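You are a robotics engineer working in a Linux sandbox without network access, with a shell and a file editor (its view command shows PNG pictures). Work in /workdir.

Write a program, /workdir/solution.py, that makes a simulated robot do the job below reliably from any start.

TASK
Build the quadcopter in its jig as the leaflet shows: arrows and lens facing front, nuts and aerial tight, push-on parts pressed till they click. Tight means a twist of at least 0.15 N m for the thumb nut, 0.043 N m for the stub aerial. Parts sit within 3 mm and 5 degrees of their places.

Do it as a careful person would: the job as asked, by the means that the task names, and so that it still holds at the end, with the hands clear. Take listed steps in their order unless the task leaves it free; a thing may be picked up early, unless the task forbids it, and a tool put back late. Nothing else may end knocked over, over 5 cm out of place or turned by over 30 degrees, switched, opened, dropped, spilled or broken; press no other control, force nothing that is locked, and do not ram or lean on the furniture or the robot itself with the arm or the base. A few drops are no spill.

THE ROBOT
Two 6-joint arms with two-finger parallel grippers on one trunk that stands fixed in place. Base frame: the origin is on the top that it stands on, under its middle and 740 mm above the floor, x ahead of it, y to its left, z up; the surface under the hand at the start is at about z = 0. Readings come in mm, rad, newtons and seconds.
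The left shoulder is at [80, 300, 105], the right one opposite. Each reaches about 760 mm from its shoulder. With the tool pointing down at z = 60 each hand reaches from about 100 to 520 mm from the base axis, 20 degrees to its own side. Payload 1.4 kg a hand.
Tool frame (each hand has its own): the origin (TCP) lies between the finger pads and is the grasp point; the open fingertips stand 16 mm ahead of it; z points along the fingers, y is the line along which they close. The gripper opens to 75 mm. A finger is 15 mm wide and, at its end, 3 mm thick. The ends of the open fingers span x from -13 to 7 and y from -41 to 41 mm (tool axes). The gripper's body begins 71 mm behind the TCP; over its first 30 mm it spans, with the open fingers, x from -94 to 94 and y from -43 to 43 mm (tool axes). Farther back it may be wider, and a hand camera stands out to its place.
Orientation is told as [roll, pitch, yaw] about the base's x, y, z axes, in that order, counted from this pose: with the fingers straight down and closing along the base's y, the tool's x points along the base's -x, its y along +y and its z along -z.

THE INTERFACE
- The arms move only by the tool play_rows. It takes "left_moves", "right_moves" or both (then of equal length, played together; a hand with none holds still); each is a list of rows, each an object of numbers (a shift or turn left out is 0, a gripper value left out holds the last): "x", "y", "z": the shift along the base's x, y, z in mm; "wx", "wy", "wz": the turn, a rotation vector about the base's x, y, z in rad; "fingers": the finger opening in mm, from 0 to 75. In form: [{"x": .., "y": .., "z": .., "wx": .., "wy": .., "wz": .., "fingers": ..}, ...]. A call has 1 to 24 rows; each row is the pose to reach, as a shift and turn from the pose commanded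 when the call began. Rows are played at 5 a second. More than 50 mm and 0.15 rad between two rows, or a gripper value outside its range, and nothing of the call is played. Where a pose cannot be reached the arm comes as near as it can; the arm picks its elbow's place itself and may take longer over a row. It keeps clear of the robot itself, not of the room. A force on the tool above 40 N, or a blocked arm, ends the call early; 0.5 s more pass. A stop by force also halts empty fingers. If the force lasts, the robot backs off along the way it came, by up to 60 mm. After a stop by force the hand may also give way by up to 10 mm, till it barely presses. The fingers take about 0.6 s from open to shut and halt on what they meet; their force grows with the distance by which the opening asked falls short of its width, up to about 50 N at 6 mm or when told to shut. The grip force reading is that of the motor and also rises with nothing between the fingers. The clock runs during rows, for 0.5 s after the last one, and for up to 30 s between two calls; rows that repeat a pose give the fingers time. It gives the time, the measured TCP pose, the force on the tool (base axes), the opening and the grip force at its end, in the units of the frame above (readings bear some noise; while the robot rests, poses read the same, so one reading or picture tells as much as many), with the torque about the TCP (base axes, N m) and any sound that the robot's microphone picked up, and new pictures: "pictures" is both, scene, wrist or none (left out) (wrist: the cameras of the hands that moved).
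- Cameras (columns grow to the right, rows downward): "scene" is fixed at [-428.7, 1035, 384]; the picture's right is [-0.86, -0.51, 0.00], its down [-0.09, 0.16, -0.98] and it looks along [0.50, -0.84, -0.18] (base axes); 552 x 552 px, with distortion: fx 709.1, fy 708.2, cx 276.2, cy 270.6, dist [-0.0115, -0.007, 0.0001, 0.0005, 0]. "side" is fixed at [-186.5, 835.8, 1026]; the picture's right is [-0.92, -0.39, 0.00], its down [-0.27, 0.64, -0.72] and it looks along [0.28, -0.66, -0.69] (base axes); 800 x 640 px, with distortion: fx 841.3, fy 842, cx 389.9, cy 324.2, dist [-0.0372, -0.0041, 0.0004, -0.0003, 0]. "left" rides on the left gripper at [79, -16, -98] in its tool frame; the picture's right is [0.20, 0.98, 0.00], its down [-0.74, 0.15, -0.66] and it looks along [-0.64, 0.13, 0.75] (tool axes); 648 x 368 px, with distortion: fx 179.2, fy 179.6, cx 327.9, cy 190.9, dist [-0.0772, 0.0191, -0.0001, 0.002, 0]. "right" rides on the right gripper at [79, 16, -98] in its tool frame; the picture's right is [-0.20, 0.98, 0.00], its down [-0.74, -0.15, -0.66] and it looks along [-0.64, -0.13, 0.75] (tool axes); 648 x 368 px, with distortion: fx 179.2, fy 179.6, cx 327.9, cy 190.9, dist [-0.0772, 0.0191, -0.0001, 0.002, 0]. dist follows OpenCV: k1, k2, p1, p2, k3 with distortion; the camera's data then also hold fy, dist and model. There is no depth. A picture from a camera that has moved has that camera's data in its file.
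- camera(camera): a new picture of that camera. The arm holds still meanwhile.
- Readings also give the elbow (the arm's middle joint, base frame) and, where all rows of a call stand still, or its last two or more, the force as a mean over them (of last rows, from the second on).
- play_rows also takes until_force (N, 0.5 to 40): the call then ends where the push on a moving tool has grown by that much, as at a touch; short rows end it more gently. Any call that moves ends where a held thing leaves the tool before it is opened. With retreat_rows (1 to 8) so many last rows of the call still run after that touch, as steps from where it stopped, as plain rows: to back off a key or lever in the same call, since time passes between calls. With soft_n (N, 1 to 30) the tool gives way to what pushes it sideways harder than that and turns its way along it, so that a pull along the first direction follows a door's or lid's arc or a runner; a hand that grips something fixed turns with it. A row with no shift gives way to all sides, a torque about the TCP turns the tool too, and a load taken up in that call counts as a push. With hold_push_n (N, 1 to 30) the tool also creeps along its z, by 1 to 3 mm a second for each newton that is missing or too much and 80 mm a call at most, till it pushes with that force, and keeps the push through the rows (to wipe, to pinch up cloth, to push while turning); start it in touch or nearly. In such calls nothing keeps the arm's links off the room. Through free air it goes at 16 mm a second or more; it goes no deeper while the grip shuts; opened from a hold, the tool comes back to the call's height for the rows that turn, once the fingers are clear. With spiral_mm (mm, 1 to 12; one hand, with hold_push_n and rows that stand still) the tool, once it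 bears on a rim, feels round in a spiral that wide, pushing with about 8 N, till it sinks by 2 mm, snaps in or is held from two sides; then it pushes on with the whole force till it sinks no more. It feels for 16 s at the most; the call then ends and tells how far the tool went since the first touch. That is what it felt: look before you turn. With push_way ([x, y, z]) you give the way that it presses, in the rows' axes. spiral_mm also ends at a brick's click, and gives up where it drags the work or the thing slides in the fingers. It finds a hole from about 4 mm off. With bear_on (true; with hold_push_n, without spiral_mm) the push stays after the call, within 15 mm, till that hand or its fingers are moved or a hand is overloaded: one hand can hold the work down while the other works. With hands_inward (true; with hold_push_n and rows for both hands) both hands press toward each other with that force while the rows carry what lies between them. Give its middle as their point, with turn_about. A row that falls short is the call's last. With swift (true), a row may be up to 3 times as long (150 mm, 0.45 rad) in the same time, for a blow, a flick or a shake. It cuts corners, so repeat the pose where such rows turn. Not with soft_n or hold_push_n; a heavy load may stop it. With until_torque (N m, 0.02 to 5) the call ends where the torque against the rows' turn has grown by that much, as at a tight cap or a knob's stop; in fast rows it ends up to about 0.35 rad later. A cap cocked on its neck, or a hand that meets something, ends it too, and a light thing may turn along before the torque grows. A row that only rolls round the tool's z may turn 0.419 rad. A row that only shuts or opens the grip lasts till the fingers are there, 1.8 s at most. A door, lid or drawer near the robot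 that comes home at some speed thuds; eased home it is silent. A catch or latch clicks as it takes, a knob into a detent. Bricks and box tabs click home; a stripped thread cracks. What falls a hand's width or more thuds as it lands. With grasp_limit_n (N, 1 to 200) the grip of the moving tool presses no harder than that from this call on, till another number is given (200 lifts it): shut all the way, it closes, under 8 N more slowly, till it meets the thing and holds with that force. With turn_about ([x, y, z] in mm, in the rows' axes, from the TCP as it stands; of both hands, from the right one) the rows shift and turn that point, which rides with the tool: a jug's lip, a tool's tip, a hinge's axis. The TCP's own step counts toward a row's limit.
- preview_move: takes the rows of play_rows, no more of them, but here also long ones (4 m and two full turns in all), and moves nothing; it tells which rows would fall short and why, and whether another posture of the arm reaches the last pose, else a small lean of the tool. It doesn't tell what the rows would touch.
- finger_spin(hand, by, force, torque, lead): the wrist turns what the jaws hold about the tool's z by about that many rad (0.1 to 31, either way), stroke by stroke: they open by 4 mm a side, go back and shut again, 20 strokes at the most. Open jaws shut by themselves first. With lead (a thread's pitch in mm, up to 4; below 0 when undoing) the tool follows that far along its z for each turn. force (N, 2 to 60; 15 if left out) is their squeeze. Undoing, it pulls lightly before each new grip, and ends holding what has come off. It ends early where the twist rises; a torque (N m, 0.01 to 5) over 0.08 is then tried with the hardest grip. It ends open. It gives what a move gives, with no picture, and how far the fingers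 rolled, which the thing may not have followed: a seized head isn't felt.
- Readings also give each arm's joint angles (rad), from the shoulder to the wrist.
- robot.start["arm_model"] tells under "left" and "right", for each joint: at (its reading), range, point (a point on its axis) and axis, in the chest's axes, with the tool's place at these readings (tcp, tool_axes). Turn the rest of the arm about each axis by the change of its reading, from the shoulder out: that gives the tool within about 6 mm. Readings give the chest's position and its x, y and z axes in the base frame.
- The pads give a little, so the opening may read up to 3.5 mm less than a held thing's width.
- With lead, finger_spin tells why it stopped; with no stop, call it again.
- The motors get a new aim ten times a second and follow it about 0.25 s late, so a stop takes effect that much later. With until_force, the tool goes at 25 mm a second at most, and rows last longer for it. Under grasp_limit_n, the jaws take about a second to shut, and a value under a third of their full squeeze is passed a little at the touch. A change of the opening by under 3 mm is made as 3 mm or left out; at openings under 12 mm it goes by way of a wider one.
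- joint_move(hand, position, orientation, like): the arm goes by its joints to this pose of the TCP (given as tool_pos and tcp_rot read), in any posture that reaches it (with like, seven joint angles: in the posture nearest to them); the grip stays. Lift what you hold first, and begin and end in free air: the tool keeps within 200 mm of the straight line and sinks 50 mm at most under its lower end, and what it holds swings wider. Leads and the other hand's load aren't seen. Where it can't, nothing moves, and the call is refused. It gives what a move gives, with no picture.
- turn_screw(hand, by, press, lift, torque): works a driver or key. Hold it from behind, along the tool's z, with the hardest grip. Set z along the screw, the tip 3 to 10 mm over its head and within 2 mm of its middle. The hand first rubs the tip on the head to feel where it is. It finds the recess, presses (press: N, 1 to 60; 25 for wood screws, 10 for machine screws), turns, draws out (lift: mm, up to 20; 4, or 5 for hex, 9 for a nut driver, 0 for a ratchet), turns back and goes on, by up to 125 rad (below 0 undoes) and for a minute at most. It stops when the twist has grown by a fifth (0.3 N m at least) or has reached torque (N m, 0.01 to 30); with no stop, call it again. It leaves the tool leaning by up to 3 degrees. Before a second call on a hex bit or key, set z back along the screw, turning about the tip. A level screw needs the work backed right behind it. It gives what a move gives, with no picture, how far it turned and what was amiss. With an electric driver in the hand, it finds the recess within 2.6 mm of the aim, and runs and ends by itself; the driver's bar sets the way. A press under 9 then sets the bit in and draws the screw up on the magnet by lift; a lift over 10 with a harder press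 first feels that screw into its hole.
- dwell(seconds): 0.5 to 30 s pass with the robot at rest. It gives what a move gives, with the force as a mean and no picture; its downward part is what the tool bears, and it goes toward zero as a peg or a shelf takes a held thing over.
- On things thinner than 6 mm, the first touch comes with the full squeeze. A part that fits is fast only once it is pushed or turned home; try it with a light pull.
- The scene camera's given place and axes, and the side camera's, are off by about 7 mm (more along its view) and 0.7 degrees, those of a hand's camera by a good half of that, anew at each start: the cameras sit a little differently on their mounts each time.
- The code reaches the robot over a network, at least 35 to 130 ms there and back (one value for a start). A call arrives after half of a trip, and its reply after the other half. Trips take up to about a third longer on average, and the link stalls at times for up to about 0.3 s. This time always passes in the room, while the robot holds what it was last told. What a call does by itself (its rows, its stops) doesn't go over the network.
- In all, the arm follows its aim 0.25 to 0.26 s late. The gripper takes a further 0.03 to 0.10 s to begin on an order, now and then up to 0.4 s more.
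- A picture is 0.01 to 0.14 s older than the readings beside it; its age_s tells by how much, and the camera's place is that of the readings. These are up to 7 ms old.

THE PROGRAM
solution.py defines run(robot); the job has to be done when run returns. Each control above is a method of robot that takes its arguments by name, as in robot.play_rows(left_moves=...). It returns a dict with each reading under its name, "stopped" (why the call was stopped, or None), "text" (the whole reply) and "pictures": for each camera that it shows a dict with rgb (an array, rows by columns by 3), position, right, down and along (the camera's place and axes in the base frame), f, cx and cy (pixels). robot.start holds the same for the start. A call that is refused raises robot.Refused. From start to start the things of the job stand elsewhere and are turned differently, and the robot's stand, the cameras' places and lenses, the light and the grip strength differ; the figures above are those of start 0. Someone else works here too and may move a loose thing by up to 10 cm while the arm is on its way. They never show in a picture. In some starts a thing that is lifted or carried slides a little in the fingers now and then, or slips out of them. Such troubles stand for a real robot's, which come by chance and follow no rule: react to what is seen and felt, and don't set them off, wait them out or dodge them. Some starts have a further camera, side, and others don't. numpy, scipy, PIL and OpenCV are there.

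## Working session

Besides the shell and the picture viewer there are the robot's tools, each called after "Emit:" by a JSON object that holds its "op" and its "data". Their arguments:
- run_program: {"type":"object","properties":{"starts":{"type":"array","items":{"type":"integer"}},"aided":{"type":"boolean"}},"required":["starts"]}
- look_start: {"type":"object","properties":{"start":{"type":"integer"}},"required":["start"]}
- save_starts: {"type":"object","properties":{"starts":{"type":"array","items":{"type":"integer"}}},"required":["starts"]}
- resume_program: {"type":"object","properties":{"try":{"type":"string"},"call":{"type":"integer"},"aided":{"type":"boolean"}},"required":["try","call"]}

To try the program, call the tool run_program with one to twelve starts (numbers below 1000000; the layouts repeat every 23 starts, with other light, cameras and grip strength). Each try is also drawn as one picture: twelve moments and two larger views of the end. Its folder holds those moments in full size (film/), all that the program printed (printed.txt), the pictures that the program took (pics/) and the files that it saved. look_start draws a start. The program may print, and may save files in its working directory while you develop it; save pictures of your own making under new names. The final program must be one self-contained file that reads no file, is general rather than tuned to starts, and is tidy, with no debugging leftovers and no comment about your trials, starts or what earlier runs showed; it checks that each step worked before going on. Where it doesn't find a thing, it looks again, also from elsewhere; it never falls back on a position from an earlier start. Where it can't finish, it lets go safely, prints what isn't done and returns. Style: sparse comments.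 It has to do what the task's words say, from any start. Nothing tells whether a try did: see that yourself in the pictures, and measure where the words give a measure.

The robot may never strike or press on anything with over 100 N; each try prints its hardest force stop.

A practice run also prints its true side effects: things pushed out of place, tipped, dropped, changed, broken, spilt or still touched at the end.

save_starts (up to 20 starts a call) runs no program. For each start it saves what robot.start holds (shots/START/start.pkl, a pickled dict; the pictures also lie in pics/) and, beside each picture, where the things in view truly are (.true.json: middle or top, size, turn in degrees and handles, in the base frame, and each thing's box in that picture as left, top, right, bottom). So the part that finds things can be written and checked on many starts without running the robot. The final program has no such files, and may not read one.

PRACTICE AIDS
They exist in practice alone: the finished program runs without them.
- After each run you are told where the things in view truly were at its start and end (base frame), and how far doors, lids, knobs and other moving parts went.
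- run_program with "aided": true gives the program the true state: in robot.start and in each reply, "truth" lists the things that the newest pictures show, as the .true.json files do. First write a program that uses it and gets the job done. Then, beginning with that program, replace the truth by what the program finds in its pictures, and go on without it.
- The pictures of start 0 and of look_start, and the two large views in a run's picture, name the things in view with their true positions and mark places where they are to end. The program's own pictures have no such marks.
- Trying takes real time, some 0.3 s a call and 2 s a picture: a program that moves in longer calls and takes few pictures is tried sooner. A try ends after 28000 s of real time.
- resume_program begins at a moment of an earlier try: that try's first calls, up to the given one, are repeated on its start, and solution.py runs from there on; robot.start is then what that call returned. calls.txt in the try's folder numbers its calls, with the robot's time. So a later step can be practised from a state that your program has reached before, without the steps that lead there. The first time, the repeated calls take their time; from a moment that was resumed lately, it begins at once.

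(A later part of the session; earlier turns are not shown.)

```bash
cd /workdir; cat src/a_geom.py src/b_vision.py src/d_kin.py
```

```text
"""Builds the quadcopter in its jig, guided by shape models fitted to the hand cameras' pictures."""
import itertools

import cv2
import numpy as np
from scipy.spatial import ConvexHull
from scipy.spatial.transform import Rotation

PI = np.pi
DEG = PI / 180
UP = np.array([0., 0., 1.])
DOWN = np.diag([-1., 1., -1.])


# ---------------------------------------------------------------- poses

def rot(v):
    return cv2.Rodrigues(np.array(v, float))[0]


def rotvec(R):
    return Rotation.from_matrix(R[:3, :3]).as_rotvec()


def rx(a):
    return rot([a, 0, 0])


def ry(a):
    return rot([0, a, 0])


def rz(a):
    return rot([0, 0, a])


def pose(p=(0, 0, 0), R=None):
    T = np.eye(4)
    T[:3, 3] = p
    if R is not None:
        T[:3, :3] = R
    return T


def inv(T):
    return pose(-T[:3, 3] @ T[:3, :3], T[:3, :3].T)


def apply(T, points):
    return np.asarray(points, float) @ T[:3, :3].T + T[:3, 3]


def nudged(T, step):
    """T shifted by step[:3] and turned about its own origin by step[3:], both in the outer axes."""
    return pose(T[:3, 3] + step[:3], rot(step[3:]) @ T[:3, :3])


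def gap_between(A, B):
    """The step that takes B to A."""
    return np.r_[A[:3, 3] - B[:3, 3], rotvec(A[:3, :3] @ B[:3, :3].T)]


def shifted(T, shift):
    return pose(T[:3, 3] + shift, T[:3, :3])


def heading(T):
    return np.arctan2(T[1, 0], T[0, 0])


def wrap(a, period=2 * PI):
    return (a + period / 2) % period - period / 2


def norm(v):
    return np.linalg.norm(v, axis=-1)


def unit(v):
    return v / np.maximum(norm(v), 1e-9)[..., None]


# ---------------------------------------------------------------- shape models

class Solid:
    """A convex piece of a model. Its colour is that of an upward face when the table looks like TABLE."""

    def __init__(self, points, colour, trust=1.0):
        self.points = np.array(points, float)
        self.colour, self.trust = np.array(colour, float), trust

    def moved(self, T):
        return Solid(apply(T, self.points), self.colour, self.trust)


def box(x, y, z, colour, trust=1.0):
    return Solid(list(itertools.product(x, y, z)), colour, trust)


def slab(outline, z, colour, trust=1.0):
    return Solid([(x, y, h) for x, y in outline for h in z], colour, trust)


def lathe(profile, colour, at=(0, 0), trust=1.0, sides=None):
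    """A convex body of revolution; profile lists (radius, height)."""
    widest = max(r for r, _ in profile)
    n = sides or (12 if widest < 4.2 else 20 if widest < 9.2 else 32)
    a = np.arange(n) * 2 * PI / n
    grow = 1 if sides else 1 + (PI / n) ** 2 / 3
    return Solid([(at[0] + r * grow * c, at[1] + r * grow * s, z) for r, z in profile
                  for c, s in zip(np.cos(a), np.sin(a))], colour, trust)


def rod(r, z, colour, at=(0, 0), trust=1.0):
    return lathe([(r, z[0]), (r, z[1])], colour, at, trust)


def spot(r, z, colour, at=(0, 0), trust=1.0):
    return rod(r, (z - 0.06, z + 0.06), colour, at, trust)


class Model:
    """Solids, with sample points along their edges."""

    def __init__(self, solids, spacing=2.0):
        self.solids = solids
        self.corners = np.vstack([s.points for s in solids])
        self.planes, samples, base = [], [], 0
        for k, s in enumerate(solids):
            hull = ConvexHull(s.points)
            eq = hull.equations
            self.planes.append(eq[np.unique(eq.round(5), axis=0, return_index=True)[1]])
            for f, (tri, around) in enumerate(zip(hull.simplices, hull.neighbors)):
                for c, g in enumerate(around):
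                    i, j = tri[c - 1], tri[c - 2]
                    length = norm(s.points[i] - s.points[j])
                    if g < f or eq[f, :3] @ eq[g, :3] > 0.9999 or length < 0.5 or not s.trust:
                        continue
                    n = max(1, round(length / spacing))
                    samples += [(k, base + i, base + j, (m + 0.5) / n, length / n, *eq[f, :3], *eq[g, :3])
                                for m in range(n)]
            base += len(s.points)
        samples = np.array(samples).reshape(-1, 11)
        self.owner, self.first, self.second = samples[:, :3].astype(int).T
        self.share, self.length = samples[:, 3], samples[:, 4]
        self.face_a, self.face_b = samples[:, 5:8], samples[:, 8:]
        along = self.corners[self.second] - self.corners[self.first]
        self.points = self.corners[self.first] + along * self.share[:, None]
        self.along = unit(along)
        self.sharp = (self.face_a * self.face_b).sum(1) < 0.6
        self.centres = np.array([(s.points.min(0) + s.points.max(0)) / 2 for s in solids])
        self.radii = np.array([norm(s.points - c).max() for s, c in zip(solids, self.centres)])
        self.colours = np.array([s.colour for s in solids])
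        self.trust = np.array([s.trust for s in solids])

    def cast(self, eye, rays, depth):
        """For rays that meet the model nearer than depth (which is updated): the solid and its normal."""
        solid, normal = np.full(len(rays), -1), np.zeros((len(rays), 3))
        to = self.centres - eye
        near = (to ** 2).sum(1)[:, None] - np.maximum(to @ rays.T, 0) ** 2 < self.radii[:, None] ** 2
        for k in np.flatnonzero(near.any(1)):
            idx, eq = np.flatnonzero(near[k]), self.planes[k]
            slope = rays[idx] @ eq[:, :3].T + 1e-12
            t = -(eq[:, :3] @ eye + eq[:, 3]) / slope
            entry = np.where(slope < 0, t, -np.inf)
            face, t_in = entry.argmax(1), entry.max(1)
            hit = (t_in > 0) & (t_in < np.where(slope > 0, t, np.inf).min(1)) & (t_in < depth[idx])
            idx = idx[hit]
            depth[idx], solid[idx], normal[idx] = t_in[hit], k, eq[face[hit], :3]
        return solid, normal


class Body:
    """A model at a pose. spread is None for a known pose, else the prior's 6 x 6 covariance."""

    def __init__(self, model, T, spread=None, tracked=True):
        self.model, self.T, self.spread, self.tracked = model, T, spread, tracked
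        self.support = 0.0


def spread_of(shift, turn, R=np.eye(3)):
    """Covariance from standard deviations (mm, degrees) along the axes R."""
    S = np.zeros((6, 6))
    S[:3, :3] = R @ np.diag(np.ones(3) * np.square(shift)) @ R.T
    S[3:, 3:] = R @ np.diag(np.ones(3) * np.square(np.multiply(turn, DEG))) @ R.T
    return S


# ---------------------------------------------------------------- pictures

TABLE = np.array([135., 143., 160.])


class View:
    """A picture with its camera's pose T, scaled so that the table has its usual colour."""

    def __init__(self, picture, T=None, gain=None):
        u, _, vt = np.linalg.svd(np.array([picture['right'], picture['down'], picture['along']], float).T)
        self.told = pose(picture['position'], u @ vt)
        self.T = self.told if T is None else T
        self.spread = None
        self.riders = []
        self.focal = np.array([picture['f'], picture.get('fy', picture['f'])])
        self.centre = np.array([picture['cx'], picture['cy']])
        self.dist = np.array(picture.get('dist', np.zeros(5)), float)
        self.raw = np.asarray(picture['rgb'], np.float32)
        self.image = self.raw if gain is None else self.raw * np.float32(gain)
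        self.size = np.array(self.raw.shape[1::-1])

    def pixels(self, local):
        z = np.maximum(local[..., 2], 1e-3)
        x, y = np.clip(local[..., 0] / z, -4, 4), np.clip(local[..., 1] / z, -4, 4)
        k1, k2, p1, p2, k3 = self.dist
        r2 = x * x + y * y
        g = 1 + r2 * (k1 + r2 * (k2 + r2 * k3))
        return np.stack([x * g + 2 * p1 * x * y + p2 * (r2 + 2 * x * x),
                         y * g + 2 * p2 * x * y + p1 * (r2 + 2 * y * y)], -1) * self.focal + self.centre

    def project(self, points):
        return self.pixels((points - self.T[:3, 3]) @ self.T[:3, :3])

    def rays(self, uv):
        K = np.array([[self.focal[0], 0, self.centre[0]], [0, self.focal[1], self.centre[1]], [0, 0, 1]])
        flat = cv2.undistortPointsIter(np.array(uv, float).reshape(-1, 1, 2), K, self.dist, None, None,
                                       (cv2.TERM_CRITERIA_COUNT, 20, 0)).reshape(-1, 2)
        return unit(np.c_[flat, np.ones(len(flat))]) @ self.T[:3, :3].T

    def on_plane(self, uv, z):
        rays = self.rays(uv)
        return self.T[:3, 3] + rays * ((z - self.T[2, 3]) / np.minimum(rays[:, 2], -0.02))[:, None]

    def inside(self, uv, border=3):
        return ((uv > border) & (uv < self.size - 1 - border)).all(-1)

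    def sample(self, uv, image=None):
        image = self.image if image is None else image
        flat = np.asarray(uv, np.float32).reshape(-1, 2)
        grid = np.zeros((len(flat) // 512 + 1, 512, 2), np.float32)
        grid.reshape(-1, 2)[:len(flat)] = flat
        got = cv2.remap(image, grid, None, cv2.INTER_LINEAR, borderMode=cv2.BORDER_REPLICATE)
        return got.reshape(-1, *image.shape[2:])[:len(flat)].reshape(*uv.shape[:-1], *image.shape[2:])

    def with_riders(self, bodies):
        return bodies + [Body(m, self.T @ T, tracked=False) for m, T in self.riders]

    def trace(self, bodies, rays):
        """Per ray: the body and solid that it meets (-1: none), the distance and the expected colour."""
        depth = np.full(len(rays), 1e5)
        which, solid = np.full(len(rays), -1), np.full(len(rays), -1)
        colour = np.tile(TABLE, (len(rays), 1))
        for b, body in enumerate(bodies):
            R = body.T[:3, :3]
            s, normal = body.model.cast((self.T[:3, 3] - body.T[:3, 3]) @ R, rays @ R, depth)
            hit = s >= 0
            which[hit], solid[hit] = b, s[hit]
            shade = 0.58 + 0.42 * np.maximum(normal[hit] @ R[2], -0.3)
            colour[hit] = body.model.colours[s[hit]] * shade[:, None]
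        return which, solid, depth, colour


class Edges:
    """The edge points of the tracked bodies that a view should show."""

    def __init__(self, view, bodies):
        eye, found = view.T[:3, 3], []
        for b, body in enumerate(bodies):
            if not body.tracked:
                continue
            m = body.model
            to_eye = (eye - body.T[:3, 3]) @ body.T[:3, :3] - m.points
            a, c = (to_eye * m.face_a).sum(1) > 0, (to_eye * m.face_b).sum(1) > 0
            idx = np.flatnonzero((a != c) | (a & m.sharp))
            found.append(np.c_[np.full(len(idx), b), idx, m.owner[idx], m.points[idx], apply(body.T, m.points[idx]),
                               m.along[idx] @ body.T[:3, :3].T, m.length[idx], m.trust[m.owner[idx]]])
        rows = np.vstack(found)
        rows = rows[view.inside(view.project(rows[:, 6:9]), 4)]
        body, index, owner = rows[:, :3].astype(int).T
        world, along = rows[:, 6:9], rows[:, 9:12]
        uv = view.project(world)
        tangent = (view.project(world + 0.1 * along) - uv) * 10
        normal = unit(tangent) @ np.array([[0., 1.], [-1., 0.]])
        distance = norm(world - eye)
        side = unit(np.cross(world - eye, along))
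        side *= np.sign(((view.project(world + 0.1 * side) - uv) * normal).sum(1))[:, None]
        side *= 0.7 * distance[:, None] / view.focal[0]
        rays = unit(np.vstack([world - side, world + side]) - eye)
        which, solid, depth, colour = (a.reshape(2, len(uv), *a.shape[1:])
                                       for a in view.trace(view.with_riders(bodies), rays))
        own = (which == body) & (solid == owner)
        covered = ~own & (depth < distance - 2.5)
        change = colour[1] - colour[0]
        keep = own.any(0) & ~covered.any(0) & (norm(change) > 22)
        self.body, self.index, self.local = body[keep], index[keep], rows[keep, 3:6]
        self.uv, self.normal, self.change = uv[keep], normal[keep], change[keep]
        self.sides, self.behind = colour[:, keep], which[:, keep]
        self.weight = (np.minimum(norm(tangent) * rows[:, 12], 4) / 3 * rows[:, 13])[keep]

    def response(self, view, uv):
        """How much the picture looks like each edge at the given pixels (n, k, 2): 0 to about 1."""
        n = self.normal[:, None]
        t = n @ np.array([[0., -0.6], [0.6, 0.]])
        before = (view.sample(uv - n + t) + view.sample(uv - n - t)) / 2
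        after = (view.sample(uv + n + t) + view.sample(uv + n - t)) / 2
        step = after - before
        rise = (step * unit(self.change)[:, None]).sum(-1)
        match = np.maximum(rise, 0) / (norm(step) + 2)
        return rise, match ** 2 * np.tanh(np.maximum(rise, 0) / (0.3 * norm(self.change)[:, None] + 6))

    def search(self, view, reach):
        """Finds each edge along its normal, within reach pixels."""
        offsets = np.arange(-reach - 0.5, reach + 0.6, 0.5)
        rise, score = self.response(view, self.uv[:, None] + offsets[:, None] * self.normal[:, None])
        peak = (rise[:, 1:-1] >= rise[:, :-2]) & (rise[:, 1:-1] > rise[:, 2:])
        k = (score[:, 1:-1] * peak * np.exp(-0.7 * (offsets[1:-1] / reach) ** 2)).argmax(1)
        n = np.arange(len(k))
        lo, mid, hi = rise[n, k], rise[n, k + 1], rise[n, k + 2]
        self.offset = offsets[k + 1] + 0.25 * np.clip((hi - lo) / np.maximum(2 * mid - lo - hi, 1e-3), -1, 1)
        self.score = score[n, k + 1] * peak[n, k]
        self.seen = self.uv + self.offset[:, None] * self.normal

    def best_shift(self, view, reach, mask=None):
        """The shift of the whole outline in the picture that suits it best."""
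        mask = np.ones(len(self.uv), bool) if mask is None else mask
        steps = np.arange(-reach, reach + 0.1, 1.0 if reach < 9 else 1.5)
        shifts = np.array(list(itertools.product(steps, steps)))
        some = self.subset(np.flatnonzero(mask)[::max(1, mask.sum() // 350)])
        total = some.weight @ some.response(view, some.uv[:, None] + shifts)[1] / max(some.weight.sum(), 1e-6)
        k = (total * np.exp(-0.15 * (norm(shifts) / reach) ** 2)).argmax()
        return shifts[k], total[k]

    def subset(self, idx):
        part = object.__new__(Edges)
        part.uv, part.normal, part.change, part.weight = (self.uv[idx], self.normal[idx], self.change[idx],
                                                          self.weight[idx])
        return part

    def residuals(self, view, bodies):
        """Edge distances in pixels, with the world points and the distances' slopes by them."""
        Ts = np.array([b.T for b in bodies])[self.body]
        world = np.einsum('nij,nj->ni', Ts[:, :3, :3], self.local) + Ts[:, :3, 3]
        uv = view.project(world[:, None] + np.vstack([np.zeros(3), 0.05 * np.eye(3)]))
        slope = ((uv[:, 1:] - uv[:, :1]) * self.normal[:, None]).sum(-1) / 0.05
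        return ((self.seen - uv[:, 0]) * self.normal).sum(1), world, slope


EDGE_NOISE = 1.0


def fit(views, bodies, reaches=(5, 3, 2), coarse=0):
    """Moves the views and bodies that have a spread until the models' edges lie on the pictures' edges.

    Leaves in each body the share of its outline that was found (support) and its length in pixels (extent),
    and in each free item its covariance (doubt).
    """
    free = [item for item in views + bodies if item.spread is not None]
    slot = {id(item): slice(6 * k, 6 * k + 6) for k, item in enumerate(free)}
    priors = [(item.T, np.linalg.inv(item.spread)) for item in free]
    H = np.eye(6 * len(free))
    for stage, reach in enumerate(((0,) if coarse else ()) + tuple(reaches)):
        edges = [Edges(view, bodies) for view in views]
        for view, e in zip(views, edges):
            if not reach:
                e.seen, e.score = e.uv.copy(), np.ones(len(e.uv))
                for b in np.unique(e.body):
                    if view.spread is not None or bodies[b].spread is not None:
                        e.seen[e.body == b] += e.best_shift(view, coarse, e.body == b)[0]
            elif len(e.uv):
                e.search(view, reach)
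            else:
                e.seen, e.score = e.uv, np.zeros(0)
        for it in range(4 if free else 0):
            H, g = np.zeros((6 * len(free),) * 2), np.zeros(6 * len(free))
            for item, (T0, info) in zip(free, priors):
                s = slot[id(item)]
                H[s, s] += info
                g[s] += info @ gap_between(T0, item.T)
            for view, e in zip(views, edges):
                r, world, slope = e.residuals(view, bodies)
                J = np.zeros((len(r), len(g)))
                if view.spread is not None:
                    J[:, slot[id(view)]] = -np.c_[slope, np.cross(world - view.T[:3, 3], slope)]
                for b, body in enumerate(bodies):
                    if body.spread is not None:
                        m = e.body == b
                        J[m, slot[id(body)]] = np.c_[slope[m], np.cross(world[m] - body.T[:3, 3], slope[m])]
                soft = max(reach * (0.6, 0.4, 0.3, 0.25)[it], 0.5) if reach else 30
                w = e.weight * e.score / (1 + (r / soft) ** 2) ** 2 / EDGE_NOISE ** 2
                if not reach:
                    w *= 0.1
                H += J.T @ (J * w[:, None])
                g += J.T @ (w * r)
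            step = np.linalg.solve(H, g)
            for item in free:
                item.T = nudged(item.T, step[slot[id(item)]])
    doubt = np.linalg.inv(H)
    for item in free:
        item.doubt = doubt[slot[id(item)], slot[id(item)]]
    found, extent = np.zeros(len(bodies)), np.zeros(len(bodies))
    for view, e in zip(views, edges):
        e.miss = e.residuals(view, bodies)[0]
        np.add.at(found, e.body, e.weight * np.minimum(e.score * 1.5, 1) * np.exp(-0.5 * (e.miss / 0.8) ** 2))
        np.add.at(extent, e.body, e.weight)
    for body, f, n in zip(bodies, found, extent):
        body.support, body.extent = f / max(n, 1e-6), 3 * n
    return edges


# ---------------------------------------------------------------- the arms' geometry

SHOULDER = {'left': np.array([60., 300., 0.]), 'right': np.array([60., -300., 0.])}
JOINT_LOW = np.array([-2.58, -1.536, 0.035, -1.536, 0.035, -2.059])
JOINT_HIGH = np.array([2.58, 2.059, 3.054, 1.536, 3.107, 2.059])
JOINT_ZERO = np.array([0, 0, PI / 2, PI / 2, PI / 2, 0])
JOINT_AT = np.array([(0, 0, 0), (20, 0, 105), (0, 0, 264), (245, 0, 60), (0, 0, -74), (0, 0, 0)], float)
JOINT_AXIS = np.array([(0, 0, 1), (0, 1, 0), (0, 1, 0), (0, 1, 0), (-1, 0, 0), (0, 0, -1)], float)
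LINK_MASS = np.array([0, 1.47, 0.98, 0.47, 0.4, 0.75])
LINK_MIDDLE = np.array([(0, 0, 0), (0, 0, 130), (120, 0, 55), (45, 0, -55), (0, 0, -5), (-5, 0, -75)], float)
FLANGE = pose((-44, 0, -166.3), DOWN)
MOUNT = {'left': pose((78.4, -16.4, -98.1), rot([-0.5995, -0.4875, 1.3028])),
         'right': pose((78.4, 16.4, -98.1), rot([-0.5150, -0.6317, 1.6894]))}


def links(side, q):
    T, frames = pose(SHOULDER[side]), []
    for at, axis, a in zip(JOINT_AT, JOINT_AXIS, q - JOINT_ZERO):
        T = T @ pose(at, rot(axis * a))
        frames.append(T)
    return np.array(frames)


def forward(side, q):
    return links(side, q)[-1] @ FLANGE


def joints(side, T):
    """Joint angles for one or many tool poses; NaN where the arm is too short."""
    R = T[..., :3, :3]
    wrist = T[..., :3, 3] - 44 * R[..., 0] - 166.3 * R[..., 2] - SHOULDER[side]
    turn = np.arctan2(wrist[..., 1], wrist[..., 0])
    c, s = np.cos(turn)[..., None], np.sin(turn)[..., None]
    out, across, up = c * R[..., 0, :] + s * R[..., 1, :], c * R[..., 1, :] - s * R[..., 0, :], R[..., 2, :]
    pitch = np.arctan2(-out[..., 2], -up[..., 2])
    swing = np.arcsin(np.clip(across[..., 2], -1, 1))
    roll = np.arctan2(across[..., 0], across[..., 1])
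    u = np.hypot(wrist[..., 0], wrist[..., 1]) + 74 * np.sin(pitch) - 20
    v = wrist[..., 2] + 74 * np.cos(pitch) - 105
    d, upper, fore = np.hypot(u, v), 264., np.hypot(245, 60)
    with np.errstate(invalid='ignore'):
        lift = np.arctan2(u, v) - np.arccos((upper ** 2 + d * d - fore ** 2) / (2 * upper * d))
        bend = PI - np.arccos((upper ** 2 + fore ** 2 - d * d) / (2 * upper * fore)) + np.arctan2(60, 245)
    return np.stack([turn, lift, bend, pitch + PI - lift - bend, PI / 2 - swing, roll], -1)


def slack(side, T):
    """How far (rad) the pose is from a joint's end or from full stretch."""
    q = joints(side, T)
    room = np.minimum(np.minimum(q - JOINT_LOW, JOINT_HIGH - q).min(-1), (q[..., 2] - 0.42) / 2)
    return np.nan_to_num(room, nan=-1.0)


def gravity_torques(side, q):
    frames = links(side, q)
    middles = np.einsum('nij,nj->ni', frames[:, :3, :3], LINK_MIDDLE) + frames[:, :3, 3]
    moment = np.cumsum((middles * LINK_MASS[:, None])[::-1], 0)[::-1]
    lever = moment - frames[:, :3, 3] * np.cumsum(LINK_MASS[::-1])[::-1, None]
    axes = np.einsum('nij,nj->ni', frames[:, :3, :3], JOINT_AXIS)
    return (np.cross(lever, [0, 0, -9.81e-3]) * axes).sum(1)
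```

```bash
cd /workdir; cat dev/tools.py dev/jigdef.py dev/partdef.py dev/base.py
```

```text
import pickle,json,glob,sys,time,os
np.set_printoptions(precision=2,suppress=True,linewidth=170)
def draw(view,e,scale=3,crop=None,gamma=0.8,pad=15):
    uv=e.uv if e is not None else np.zeros((0,2))
    if crop is None:
        if len(uv)==0: crop=(0,0,648,368)
        else:
            lo=np.maximum(uv.min(0)-pad,0).astype(int); hi=np.minimum(uv.max(0)+pad,view.size).astype(int); crop=(*lo,*hi)
    x0,y0,x1,y1=crop
    im=(255*np.clip(view.image[y0:y1,x0:x1]/255,0,1)**gamma).astype(np.uint8)
    im=cv2.resize(im,None,fx=scale,fy=scale,interpolation=cv2.INTER_CUBIC)
    for k,p in enumerate(uv):
        q=(p-[x0,y0]+0.5)*scale-0.5
        good=hasattr(e,'miss') and e.score[k]>0.25 and abs(e.miss[k])<0.8
        cv2.circle(im,(int(q[0]*8),int(q[1]*8)),6,(0,255,0) if good else (255,0,255),-1,cv2.LINE_AA,3)
    return im[:,:,::-1].copy()
def montage(ims,cols,name='a',labels=None):
    h=max(i.shape[0] for i in ims); w=max(i.shape[1] for i in ims)
    W=np.zeros((((len(ims)+cols-1)//cols)*h,cols*w,3),np.uint8)
    for i,im in enumerate(ims):
        im=im.copy()
        if labels: cv2.putText(im,str(labels[i]),(3,12),0,0.42,(0,255,255),1)
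        W[i//cols*h:i//cols*h+im.shape[0],i%cols*w:i%cols*w+im.shape[1]]=im
    cv2.imwrite('/workdir/pics/%s.png'%name,W)
def rectify(c,o,a,b,ra,rb,S,grid=10,gamma=0.7):
    A=np.arange(ra[0],ra[1],1/S*np.sign(ra[1]-ra[0])); B=np.arange(rb[0],rb[1],1/S*np.sign(rb[1]-rb[0]))
    P=np.array(o)+A[None,:,None]*np.array(a)+B[:,None,None]*np.array(b)
    uv=c.project(P).astype(np.float32)
    im=cv2.remap(c.image,uv[...,0],uv[...,1],cv2.INTER_CUBIC)
    im=(255*np.clip(im/255.,0,1)**gamma).astype(np.uint8)
    if grid:
        for v in range(int(np.ceil(min(ra)/grid))*grid,int(max(ra))+1,grid):
            x=int(abs(v-ra[0])*S); cv2.putText(im,str(v),(x-6,10),0,0.3,(255,255,0),1)
            for w in range(int(np.ceil(min(rb)/grid))*grid,int(max(rb))+1,grid):
                y=int(abs(w-rb[0])*S)
                if x<im.shape[1] and y<im.shape[0]: im[y:y+2,x:x+2]=(0,255,255)
        for w in range(int(np.ceil(min(rb)/grid))*grid,int(max(rb))+1,grid): cv2.putText(im,str(w),(0,int(abs(w-rb[0])*S)+3),0,0.3,(255,255,0),1)
    return im[:,:,::-1].copy()
def fit_dims(make,D,keys,groups,reach=2,rounds=3,sig=3.0,verbose=True):
    """groups: list of (views,bodies); bodies[0] uses the model being measured."""
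    D0=dict(D)
    for rd in range(rounds):
        M=Model(make(D))
        dP=[]
        for k in keys:
            D2=dict(D); D2[k]+=0.01
            c=np.vstack([s.points for s in make(D2)])
            dP.append((c[M.first]*(1-M.share[:,None])+c[M.second]*M.share[:,None]-M.points)/0.01)
        dP=np.array(dP)
        Hs=np.eye(len(keys))/sig**2; gs=np.array([D0[k]-D[k] for k in keys])/sig**2
        sup=[]
        for views,bodies in groups:
            bodies[0].model=M
            free=[i for i in views+bodies if i.spread is not None]
            for i in free:
                if not hasattr(i,'T0'): i.T0=i.T
            es=fit(views,bodies,(reach,reach))
            sup.append(bodies[0].support)
            n=6*len(free); H=np.zeros((n+len(keys),)*2); g=np.zeros(n+len(keys))
            sl={id(i):slice(6*k,6*k+6) for k,i in enumerate(free)}
            for i in free:
                info=np.linalg.inv(i.spread); H[sl[id(i)],sl[id(i)]]+=info; g[sl[id(i)]]+=info@gap_between(i.T0,i.T)
            for v,e in zip(views,es):
                r,world,slope=e.residuals(v,bodies); J=np.zeros((len(r),len(g)))
                if v.spread is not None: J[:,sl[id(v)]]=-np.c_[slope,np.cross(world-v.T[:3,3],slope)]
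                for b,body in enumerate(bodies):
                    m=e.body==b
                    if body.spread is not None: J[m,sl[id(body)]]=np.c_[slope[m],np.cross(world[m]-body.T[:3,3],slope[m])]
                m=e.body==0
                J[m,n:]=np.einsum('kni,ni->nk',dP[:,e.index[m]],slope[m]@bodies[0].T[:3,:3])
                w=e.weight*e.score/(1+(r/(0.6*reach))**2)**2
                H+=J.T@(J*w[:,None]); g+=J.T@(w*r)
            if n:
                X=np.linalg.solve(H[:n,:n],H[:n,n:]); Hs+=H[n:,n:]-H[n:,:n]@X; gs+=g[n:]-X.T@g[:n]
            else: Hs+=H; gs+=g
        st=np.linalg.solve(Hs,gs)
        for k,s in zip(keys,st): D[k]+=float(np.clip(1.3*s,-2,2))
        if verbose: print('round',rd,'support %.3f'%np.mean(sup),'maxstep %.2f'%abs(st).max())
    sd=np.sqrt(np.diag(np.linalg.inv(Hs)))
    print(', '.join('%s=%.2f%s'%(k,D[k],'' if s<0.15 else '(%.1f)'%s) for k,s in zip(keys,sd)))
    return D
def colours(groups):
    acc={}
    for views,bodies in groups:
        for v in views:
            uv=v.project(apply(bodies[0].T,bodies[0].model.corners)); lo=np.maximum(uv.min(0),2); hi=np.minimum(uv.max(0),v.size-3)
            if (hi<=lo).any(): continue
            g=np.stack(np.meshgrid(np.arange(lo[0],hi[0]),np.arange(lo[1],hi[1])),-1)
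            wh,so,de,col=v.trace(v.with_riders(bodies),v.rays(g.reshape(-1,2)))
            im=v.sample(g.reshape(-1,2))
            key=np.where(wh==0,so,-1).reshape(g.shape[:2]).astype(np.float32)
            core=(cv2.erode(key,np.ones((3,3)))==cv2.dilate(key,np.ones((3,3)))).ravel()&(wh==0)
            for s in np.unique(so[core]):
                m=core&(so==s); c0=bodies[0].model.colours[s]; sh=col[m].sum(1)/c0.sum()
                for nm,mm in (('top',sh>0.9),('side',sh<0.75)):
                    if mm.sum()>2: acc.setdefault((tuple(int(x) for x in c0),nm),[]).append(np.median(im[m][mm],0))
    for k in sorted(acc): print(k,len(acc[k]),np.median(acc[k],0).round(),np.percentile(np.mean(acc[k],1),[10,90]).round())
GREY=(178,175,170); BLACK=(62,62,64); STEEL=(190,190,190); WHITE=(205,205,203); AMBER=(200,150,65); MOSS=(68,84,74); BRASS=(170,135,60); DARK=(30,30,32)
JD=dict(bx=97.5,by=97.5,b0=0,bz=6,post=80,postr=10.8,postz=28,px=43.8,pz0=24.5,pz=28,stud=34,studr=2.2,studz=49,pin=21,pinr=1.5,pinz=32.5,
 ar0=7,ar1=-9.8,arw=7.8,cx0=-76.5,cx1=-49.5,cy=14.4,cw=3,cz=33,ctx=-77.5,cty=15.4,tx0=50.7,tx1=87.4,ty=31.6,tw=2.8,tz=36,ttx=89,tty=32,
 ax=60,aw=11.6,ae=69.7,ahex=5,ahz=31,asr=2.4,asz=40,gx=60,gr=2.9,gz=39,bolty=87,boltx=42,boltr=3.8,foot=34,footr=10,footz=12,legr=6,
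 cz0=23,cz1=27,tz0=23,tz1=27,az0=23,az1=27,gz0=23,gz1=27)
def frame(x0,x1,y,w,z,col):
    return [box((x0,x0+w),(-y,y),z,col),box((x1-w,x1),(-y,y),z,col),box((x0+w,x1-w),(-y,-y+w),z,col),box((x0+w,x1-w),(y-w,y),z,col)]
def mkjig(D):
    d=type('D',(),D); pz=(d.pz0,d.pz)
    S=[box((-d.bx,d.bx),(-d.by,d.by),(d.b0,d.bz),GREY),box((-d.px,d.px),(-d.px,d.px),pz,BLACK),
       slab([(d.ar0,-d.arw),(d.ar0,d.arw),(d.ar1,0)],(d.pz,d.pz+0.2),WHITE),
       box((d.ctx,-d.px),(-d.cty,d.cty),(d.cz0,d.cz1),BLACK),box((d.px,d.ttx),(-d.tty,d.tty),(d.tz0,d.tz1),BLACK),
       box((-d.aw,d.aw),(-d.ae,-d.px),(d.az0,d.az1),BLACK),box((-d.aw,d.aw),(d.px,d.ae),(d.gz0,d.gz1),BLACK),
       rod(d.ahex,(d.az1,d.ahz),BRASS,(0,-d.ax)),rod(d.asr,(d.ahz,d.asz),BRASS,(0,-d.ax)),rod(d.gr,(d.gz1,d.gz),STEEL,(0,d.gx))]
    S+=frame(d.cx0,d.cx1,d.cy,d.cw,(d.cz1,d.cz),AMBER)+frame(d.tx0,d.tx1,d.ty,d.tw,(d.tz1,d.tz),MOSS)
    for a,b in itertools.product((-1,1),(-1,1)):
        S+=[rod(d.postr,(d.bz,d.postz),GREY,(a*d.post,b*d.post)),rod(d.studr,(d.pz,d.studz),STEEL,(a*d.stud,b*d.stud)),
            rod(d.pinr,(d.pz,d.pinz),STEEL,(a*d.pin,b*d.pin)),rod(d.footr,(d.bz,d.footz),DARK,(a*d.foot,b*d.foot),0.3),
            rod(d.legr,(d.footz,d.pz0),DARK,(a*d.foot,b*d.foot),0.3)]
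    return S
GRIP=(48,48,50)
def mkfinger(s):
    return [Solid([(x,s*y,z) for x,y,z in [(6,0,16),(-6,0,16),(6,3,16),(-6,3,16),(7,0,-45),(7,27,-45),(-65,0,-40),(-65,27,-42)]],GRIP),
            box((-94,7),(0,s*30),(-70,-43),GRIP,0)]
FING={s:Model(mkfinger(s)) for s in (-1,1)}
PALM=Model([box((-94,12),(-50,50),(-160,-62),GRIP,0)])
def mount(h):
    s=-1 if h=='left' else 1
    u,_,vt=np.linalg.svd(np.array([[-s*0.2,0.98,0],[-0.74,-s*0.15,-0.66],[-0.64,-s*0.13,0.75]]).T)
    return pose([79,16*s,-98],u@vt)
def riders(h,gap):
    C=inv(mount(h))
    return [(FING[s],C@pose([0,s*gap/2,0])) for s in (-1,1)]+[(PALM,C)]
RED=(205,60,55); SAGE=(95,120,105); COAL=(55,55,60); COPPER=(140,85,45); GREEN=(60,115,75); BLUE=(60,95,160); YELLOW=(205,160,60); TEAL=(55,155,165); ORANGE=(225,100,45); SLATE=(100,100,105); HOLE=(25,25,28)
def A(D): return type('D',(),D)
def rbox(x,y,z,c,col):
    pts=[]
    for dx,dy,dz in ((0,c,c),(c,0,c),(c,c,0)):
        pts+=list(itertools.product((x[0]+dx,x[1]-dx),(y[0]+dy,y[1]-dy),(z[0]+dz,z[1]-dz)))
    return Solid(pts,col)
def mk_arm(D):
    d=A(D)
    return [box((d.end,-8),(-d.w,d.w),(0,d.t),SAGE),rod(d.pr,(0,d.t+0.01),SAGE),rod(d.cr,(d.t,d.cz),COPPER),lathe([(d.mr,d.cz),(d.mr,d.mz),(d.mr2,d.mz2)],COAL),rod(d.sr,(d.mz2,d.sz),STEEL),
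      spot(d.h1r,d.t,HOLE,(d.h1,0)),spot(d.h2r,d.t,HOLE,(d.h2,0)),
      box((d.w0,-11),(d.wy-0.8,d.wy+0.8),(d.t,d.t+1),YELLOW,0.5),box((d.w0,-11),(-0.8,0.8),(d.t,d.t+1),COAL,0.3),box((d.w0,-11),(-d.wy-0.8,-d.wy+0.8),(d.t,d.t+1),RED,0.5)]
def mk_nut(D):
    d=A(D); return [rod(d.sr,(0,d.z0),RED),rod(d.r,(d.z0,d.z1),RED),spot(d.hr,d.z1,HOLE)]
def mk_cam(D):
    d=A(D); return [box((-d.x,d.x),(-d.y,d.y),(0,d.z),WHITE),rod(d.lr,(d.x,d.ll),COAL).moved(pose((0,0,d.lz),ry(-PI/2)))]
def mk_battery(D):
    d=A(D); return [box((-d.x,d.x),(-d.y,d.y),(0,d.z),SLATE),box((-d.x-d.bt,d.x+d.bt),(-d.by,d.by),(d.b0,d.z+d.bt),YELLOW)]
def mk_aerial(D):
    d=A(D); return [rod(d.br,(0,d.bz),YELLOW),lathe([(d.r0,d.bz),(d.r1,d.z1),(d.r2,d.z2)],COAL),spot(d.hr,0,HOLE)]
def mk_puck(D):
    d=A(D); return [rod(d.fr,(0,d.fz),COAL),rod(d.nr,(d.fz,d.nz),COAL),lathe([(d.r-0.8,d.nz),(d.r,d.nz+1),(d.r,d.z1),(d.r2,d.z2)],WHITE),spot(d.hr,0,(5,5,5))]
def mk_dome(D):
    d=A(D); return [lathe([(d.r,0),(d.r,d.z0),(d.r1,d.z1),(d.r2,d.z2),(4,d.z3)],YELLOW)]
def mk_fc(D):
    d=A(D); return [box((-d.x,d.x),(-d.x,d.x),(0,d.z),BLUE),slab([(d.a0,-d.aw),(d.a0,d.aw),(d.a1,0)],(d.z,d.z+0.2),WHITE),box((d.c0,d.c1),(-d.cy,d.cy),(d.z,d.z+d.cz),COAL),spot(d.hr,d.z,HOLE,(0,d.hy)),spot(d.hr,d.z,HOLE,(0,-d.hy))]
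def mk_board(D):
    d=A(D); S=[box((-d.x,d.x),(-d.x,d.x),(0,d.t),GREEN),box((-d.b,d.b),(-d.b,d.b),(d.t,d.bz),GREY),slab([(d.a0,-d.aw),(d.a0,d.aw),(d.a1,0)],(d.t,d.t+0.2),WHITE),box((d.c0,d.c1),(-d.cy,d.cy),(d.t,d.t+d.cz),YELLOW)]
    for s in (-1,1):
        S+=[rod(d.pr,(d.bz,d.pz),BRASS,(0,s*d.py))]+[spot(d.hr,d.t,HOLE,(u*d.h,s*d.h)) for u in (-1,1)]
        S+=[box((u*d.kx-d.kw,u*d.kx+d.kw),(s*d.ky-d.kh,s*d.ky+d.kh),(d.t,d.t+0.5),COAL) for u in (-1,0,1)]
    return S
def mk_prop(D,col=TEAL,hand=1):
    d=A(D); a=np.arange(24)*PI/12
    blade=Solid([(d.bl*np.cos(t),d.bw*np.sin(t),0) for t in a]+[(0.7*d.bl*np.cos(t),0.7*d.bw*np.sin(t),s*d.bt) for t in a[::2] for s in (-1,1)],col)
    return [lathe([(d.r,0),(d.r,d.z1),(0.8,d.z2)],col)]+[blade.moved(pose(R=rz(t))@pose((d.bx,0,d.bz),rx(hand*d.tw/20))) for t in (0,PI)]
PD=dict(arm=dict(end=-89.5,w=7,t=4,pr=12,cr=10.5,cz=9,mr=12.3,mz=19,mr2=8,mz2=21,sr=2,sz=28,h1=-65,h1r=3,h2=-83.4,h2r=2.3,w0=-50,wy=2),
 nut=dict(sr=6,z0=8,r=12.3,z1=19,hr=2.7),cam=dict(x=10.8,y=10.8,z=24,lr=6.5,ll=16.5,lz=15),battery=dict(x=14,y=28,z=25.5,bt=0.4,by=8,b0=4),
 aerial=dict(br=7.5,bz=9,r0=6.8,r1=6,z1=39,r2=3,z2=42,hr=2.8),puck=dict(fr=8.5,fz=14,nr=6.5,nz=24,r=13,z1=32,r2=10.5,z2=34,hr=3),
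 dome=dict(r=27.5,z0=26,r1=24,z1=34,r2=14,z2=38.5,z3=40),fc=dict(x=16,z=8.5,a0=2,aw=5.5,a1=-10,c0=6,c1=14,cy=6,cz=0.5,hr=2.3,hy=10),
 board=dict(x=43,t=2.5,b=12.5,bz=13,a0=-29,aw=5.5,a1=-40,c0=30,c1=40,cy=8,cz=1.5,pr=1.8,pz=19,py=10,hr=3,h=34,kx=12,kw=3.2,ky=33,kh=3.2),
 prop=dict(r=6,z1=12,z2=17,bl=20,bw=7.5,bt=0.7,bx=24,bz=7,tw=5))
import numpy as np, cv2, json, pickle
from scipy.spatial.transform import Rotation as Rot
np.set_printoptions(precision=2,suppress=True,linewidth=170)
DOWN=np.diag([-1.,1.,-1.])
def rpy2R(r): return Rot.from_euler('xyz',r).as_matrix()@DOWN
def R2rpy(R): return Rot.from_matrix(R@DOWN.T).as_euler('xyz')
def rv(v): return Rot.from_rotvec(v).as_matrix()
def logR(R): return Rot.from_matrix(R).as_rotvec()
def Rz(a): return rv([0,0,a])
def Ry(a): return rv([0,a,0])
def Rx(a): return rv([a,0,0])
BASE={'left':np.array([60.,300,0]),'right':np.array([60.,-300,0])}
LO=np.array([-2.58,-1.536,0.035,-1.536,0.035,-2.059]); HI=np.array([2.58,2.059,3.054,1.536,3.107,2.059])
def ik(n,p,R):
    W=p-44*R[:,0]-166.3*R[:,2]-BASE[n]
    a1=np.arctan2(W[1],W[0])
    ph,b,c=Rot.from_matrix(Rz(-a1)@R@DOWN).as_euler('YXZ')
    u=np.hypot(W[0],W[1])+74*np.sin(ph)-20; v=W[2]+74*np.cos(ph)-105
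    d=np.hypot(u,v); l1,l2=264.,np.hypot(245,60)
    if d>l1+l2-1 or d<40: return None
    a2=np.arctan2(u,v)-np.arccos((l1*l1+d*d-l2*l2)/(2*l1*d))
    a3=np.pi-np.arccos((l1*l1+l2*l2-d*d)/(2*l1*l2))+np.arctan2(60,245)
    return np.array([a1,a2,a3,ph+np.pi-a2-a3,np.pi/2-b,-c])
def margin(n,p,R):
    q=ik(n,np.array(p,float),R)
    return -9 if q is None else min((q-LO).min(),(HI-q).min())
class Cam:
    def __init__(s,d):
        s.p=np.array(d['position'],float); s.R=np.array([d['right'],d['down'],d['along']],float).T
        u,_,vt=np.linalg.svd(s.R); s.R=u@vt
        s.K=np.array([[d['f'],0,d['cx']],[0,d['fy'],d['cy']],[0,0,1.]]); s.dist=np.array(d['dist'],float)
        s.rgb=d.get('rgb')
    def proj(s,P):
        c=(np.atleast_2d(P)-s.p)@s.R
        x=c[:,0]/c[:,2]; y=c[:,1]/c[:,2]; r2=x*x+y*y; k1,k2,p1,p2,k3=s.dist
        g=1+k1*r2+k2*r2*r2
        return np.c_[(x*g+2*p1*x*y+p2*(r2+2*x*x))*s.K[0,0]+s.K[0,2],(y*g+p1*(r2+2*y*y)+2*p2*x*y)*s.K[1,1]+s.K[1,2]]
    def ray(s,uv):
        n=cv2.undistortPointsIter(np.array(uv,float).reshape(-1,1,2),s.K,s.dist,None,None,(3,50,1e-9)).reshape(-1,2)
        return np.c_[n,np.ones(len(n))]@s.R.T
    def onz(s,uv,z=0):
        r=s.ray(uv); return s.p+r*((z-s.p[2])/r[:,2])[:,None]
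def loadcam(f):
    d=json.load(open(f+'.json')); d['rgb']=cv2.imread(f+'.png')[:,:,::-1].copy(); return Cam(d)
class Hand:
    def __init__(s,robot,name):
        s.r=robot; s.n=name; s.last=robot.start
        s.p=np.array(robot.start[name+'_tool_pos']); s.R=rpy2R(robot.start[name+'_tcp_rot'])
    def read(s):
        return np.array(s.last[s.n+'_tool_pos']),rpy2R(s.last[s.n+'_tcp_rot'])
    def go(s,p=None,R=None,f=None,step=40,astep=0.14,hold=0,**kw):
        p=s.p if p is None else np.array(p,float); R=s.R if R is None else R
        d=p-s.p; w=logR(R@s.R.T)
        n=max(1,int(np.ceil(max(np.linalg.norm(d)/step,np.linalg.norm(w)/astep))))
        m=min(margin(s.n,s.p+d*i/n,rv(w*i/n)@s.R) for i in range(1,n+1))
        if m<0.01: print('UNREACHABLE',p,m); return s.last
        k=0
        while k<n:
            m=min(n-k,24-hold)
            rows=[]
            for i in list(range(1,m+1))+[m]*hold:
                a=d*i/n; b=w*i/n
                row=dict(x=a[0],y=a[1],z=a[2],wx=b[0],wy=b[1],wz=b[2])
                if f is not None: row['fingers']=f
                rows.append({k_:float(v) for k_,v in row.items()})
            k+=m
            kk=dict(kw)
            if k<n: kk.pop('pictures',None)
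            s.last=s.r.play_rows(**{s.n+'_moves':rows},**kk)
            s.p=s.p+d*m/n; s.R=rv(w*m/n)@s.R
            if s.last['stopped'] or 'out of reach' in s.last['text']: print('STOP',s.last['text']); break
        return s.last
def rectify(c,o,a,b,ra,rb,S,grid=10):
    A=np.arange(ra[0],ra[1],1/S*np.sign(ra[1]-ra[0])); B=np.arange(rb[0],rb[1],1/S*np.sign(rb[1]-rb[0]))
    P=np.array(o)+A[None,:,None]*np.array(a)+B[:,None,None]*np.array(b)
    uv=c.proj(P.reshape(-1,3)).reshape(*P.shape[:2],2).astype(np.float32)
    im=cv2.remap(c.rgb,uv[...,0],uv[...,1],cv2.INTER_CUBIC)
    im=(255*(im/255.)**0.7).astype(np.uint8)
    if grid:
        for v in range(int(np.ceil(min(ra)/grid))*grid,int(max(ra))+1,grid):
            x=int(abs(v-ra[0])*S); cv2.putText(im,str(v),(x-6,10),0,0.3,(255,255,0),1)
            for w in range(int(np.ceil(min(rb)/grid))*grid,int(max(rb))+1,grid):
                y=int(abs(w-rb[0])*S)
                if x<im.shape[1] and y<im.shape[0]: im[y:y+2,x:x+2]=(0,255,255)
        for w in range(int(np.ceil(min(rb)/grid))*grid,int(max(rb))+1,grid): cv2.putText(im,str(w),(0,int(abs(w-rb[0])*S)+3),0,0.3,(255,255,0),1)
    return im[:,:,::-1].copy()
```

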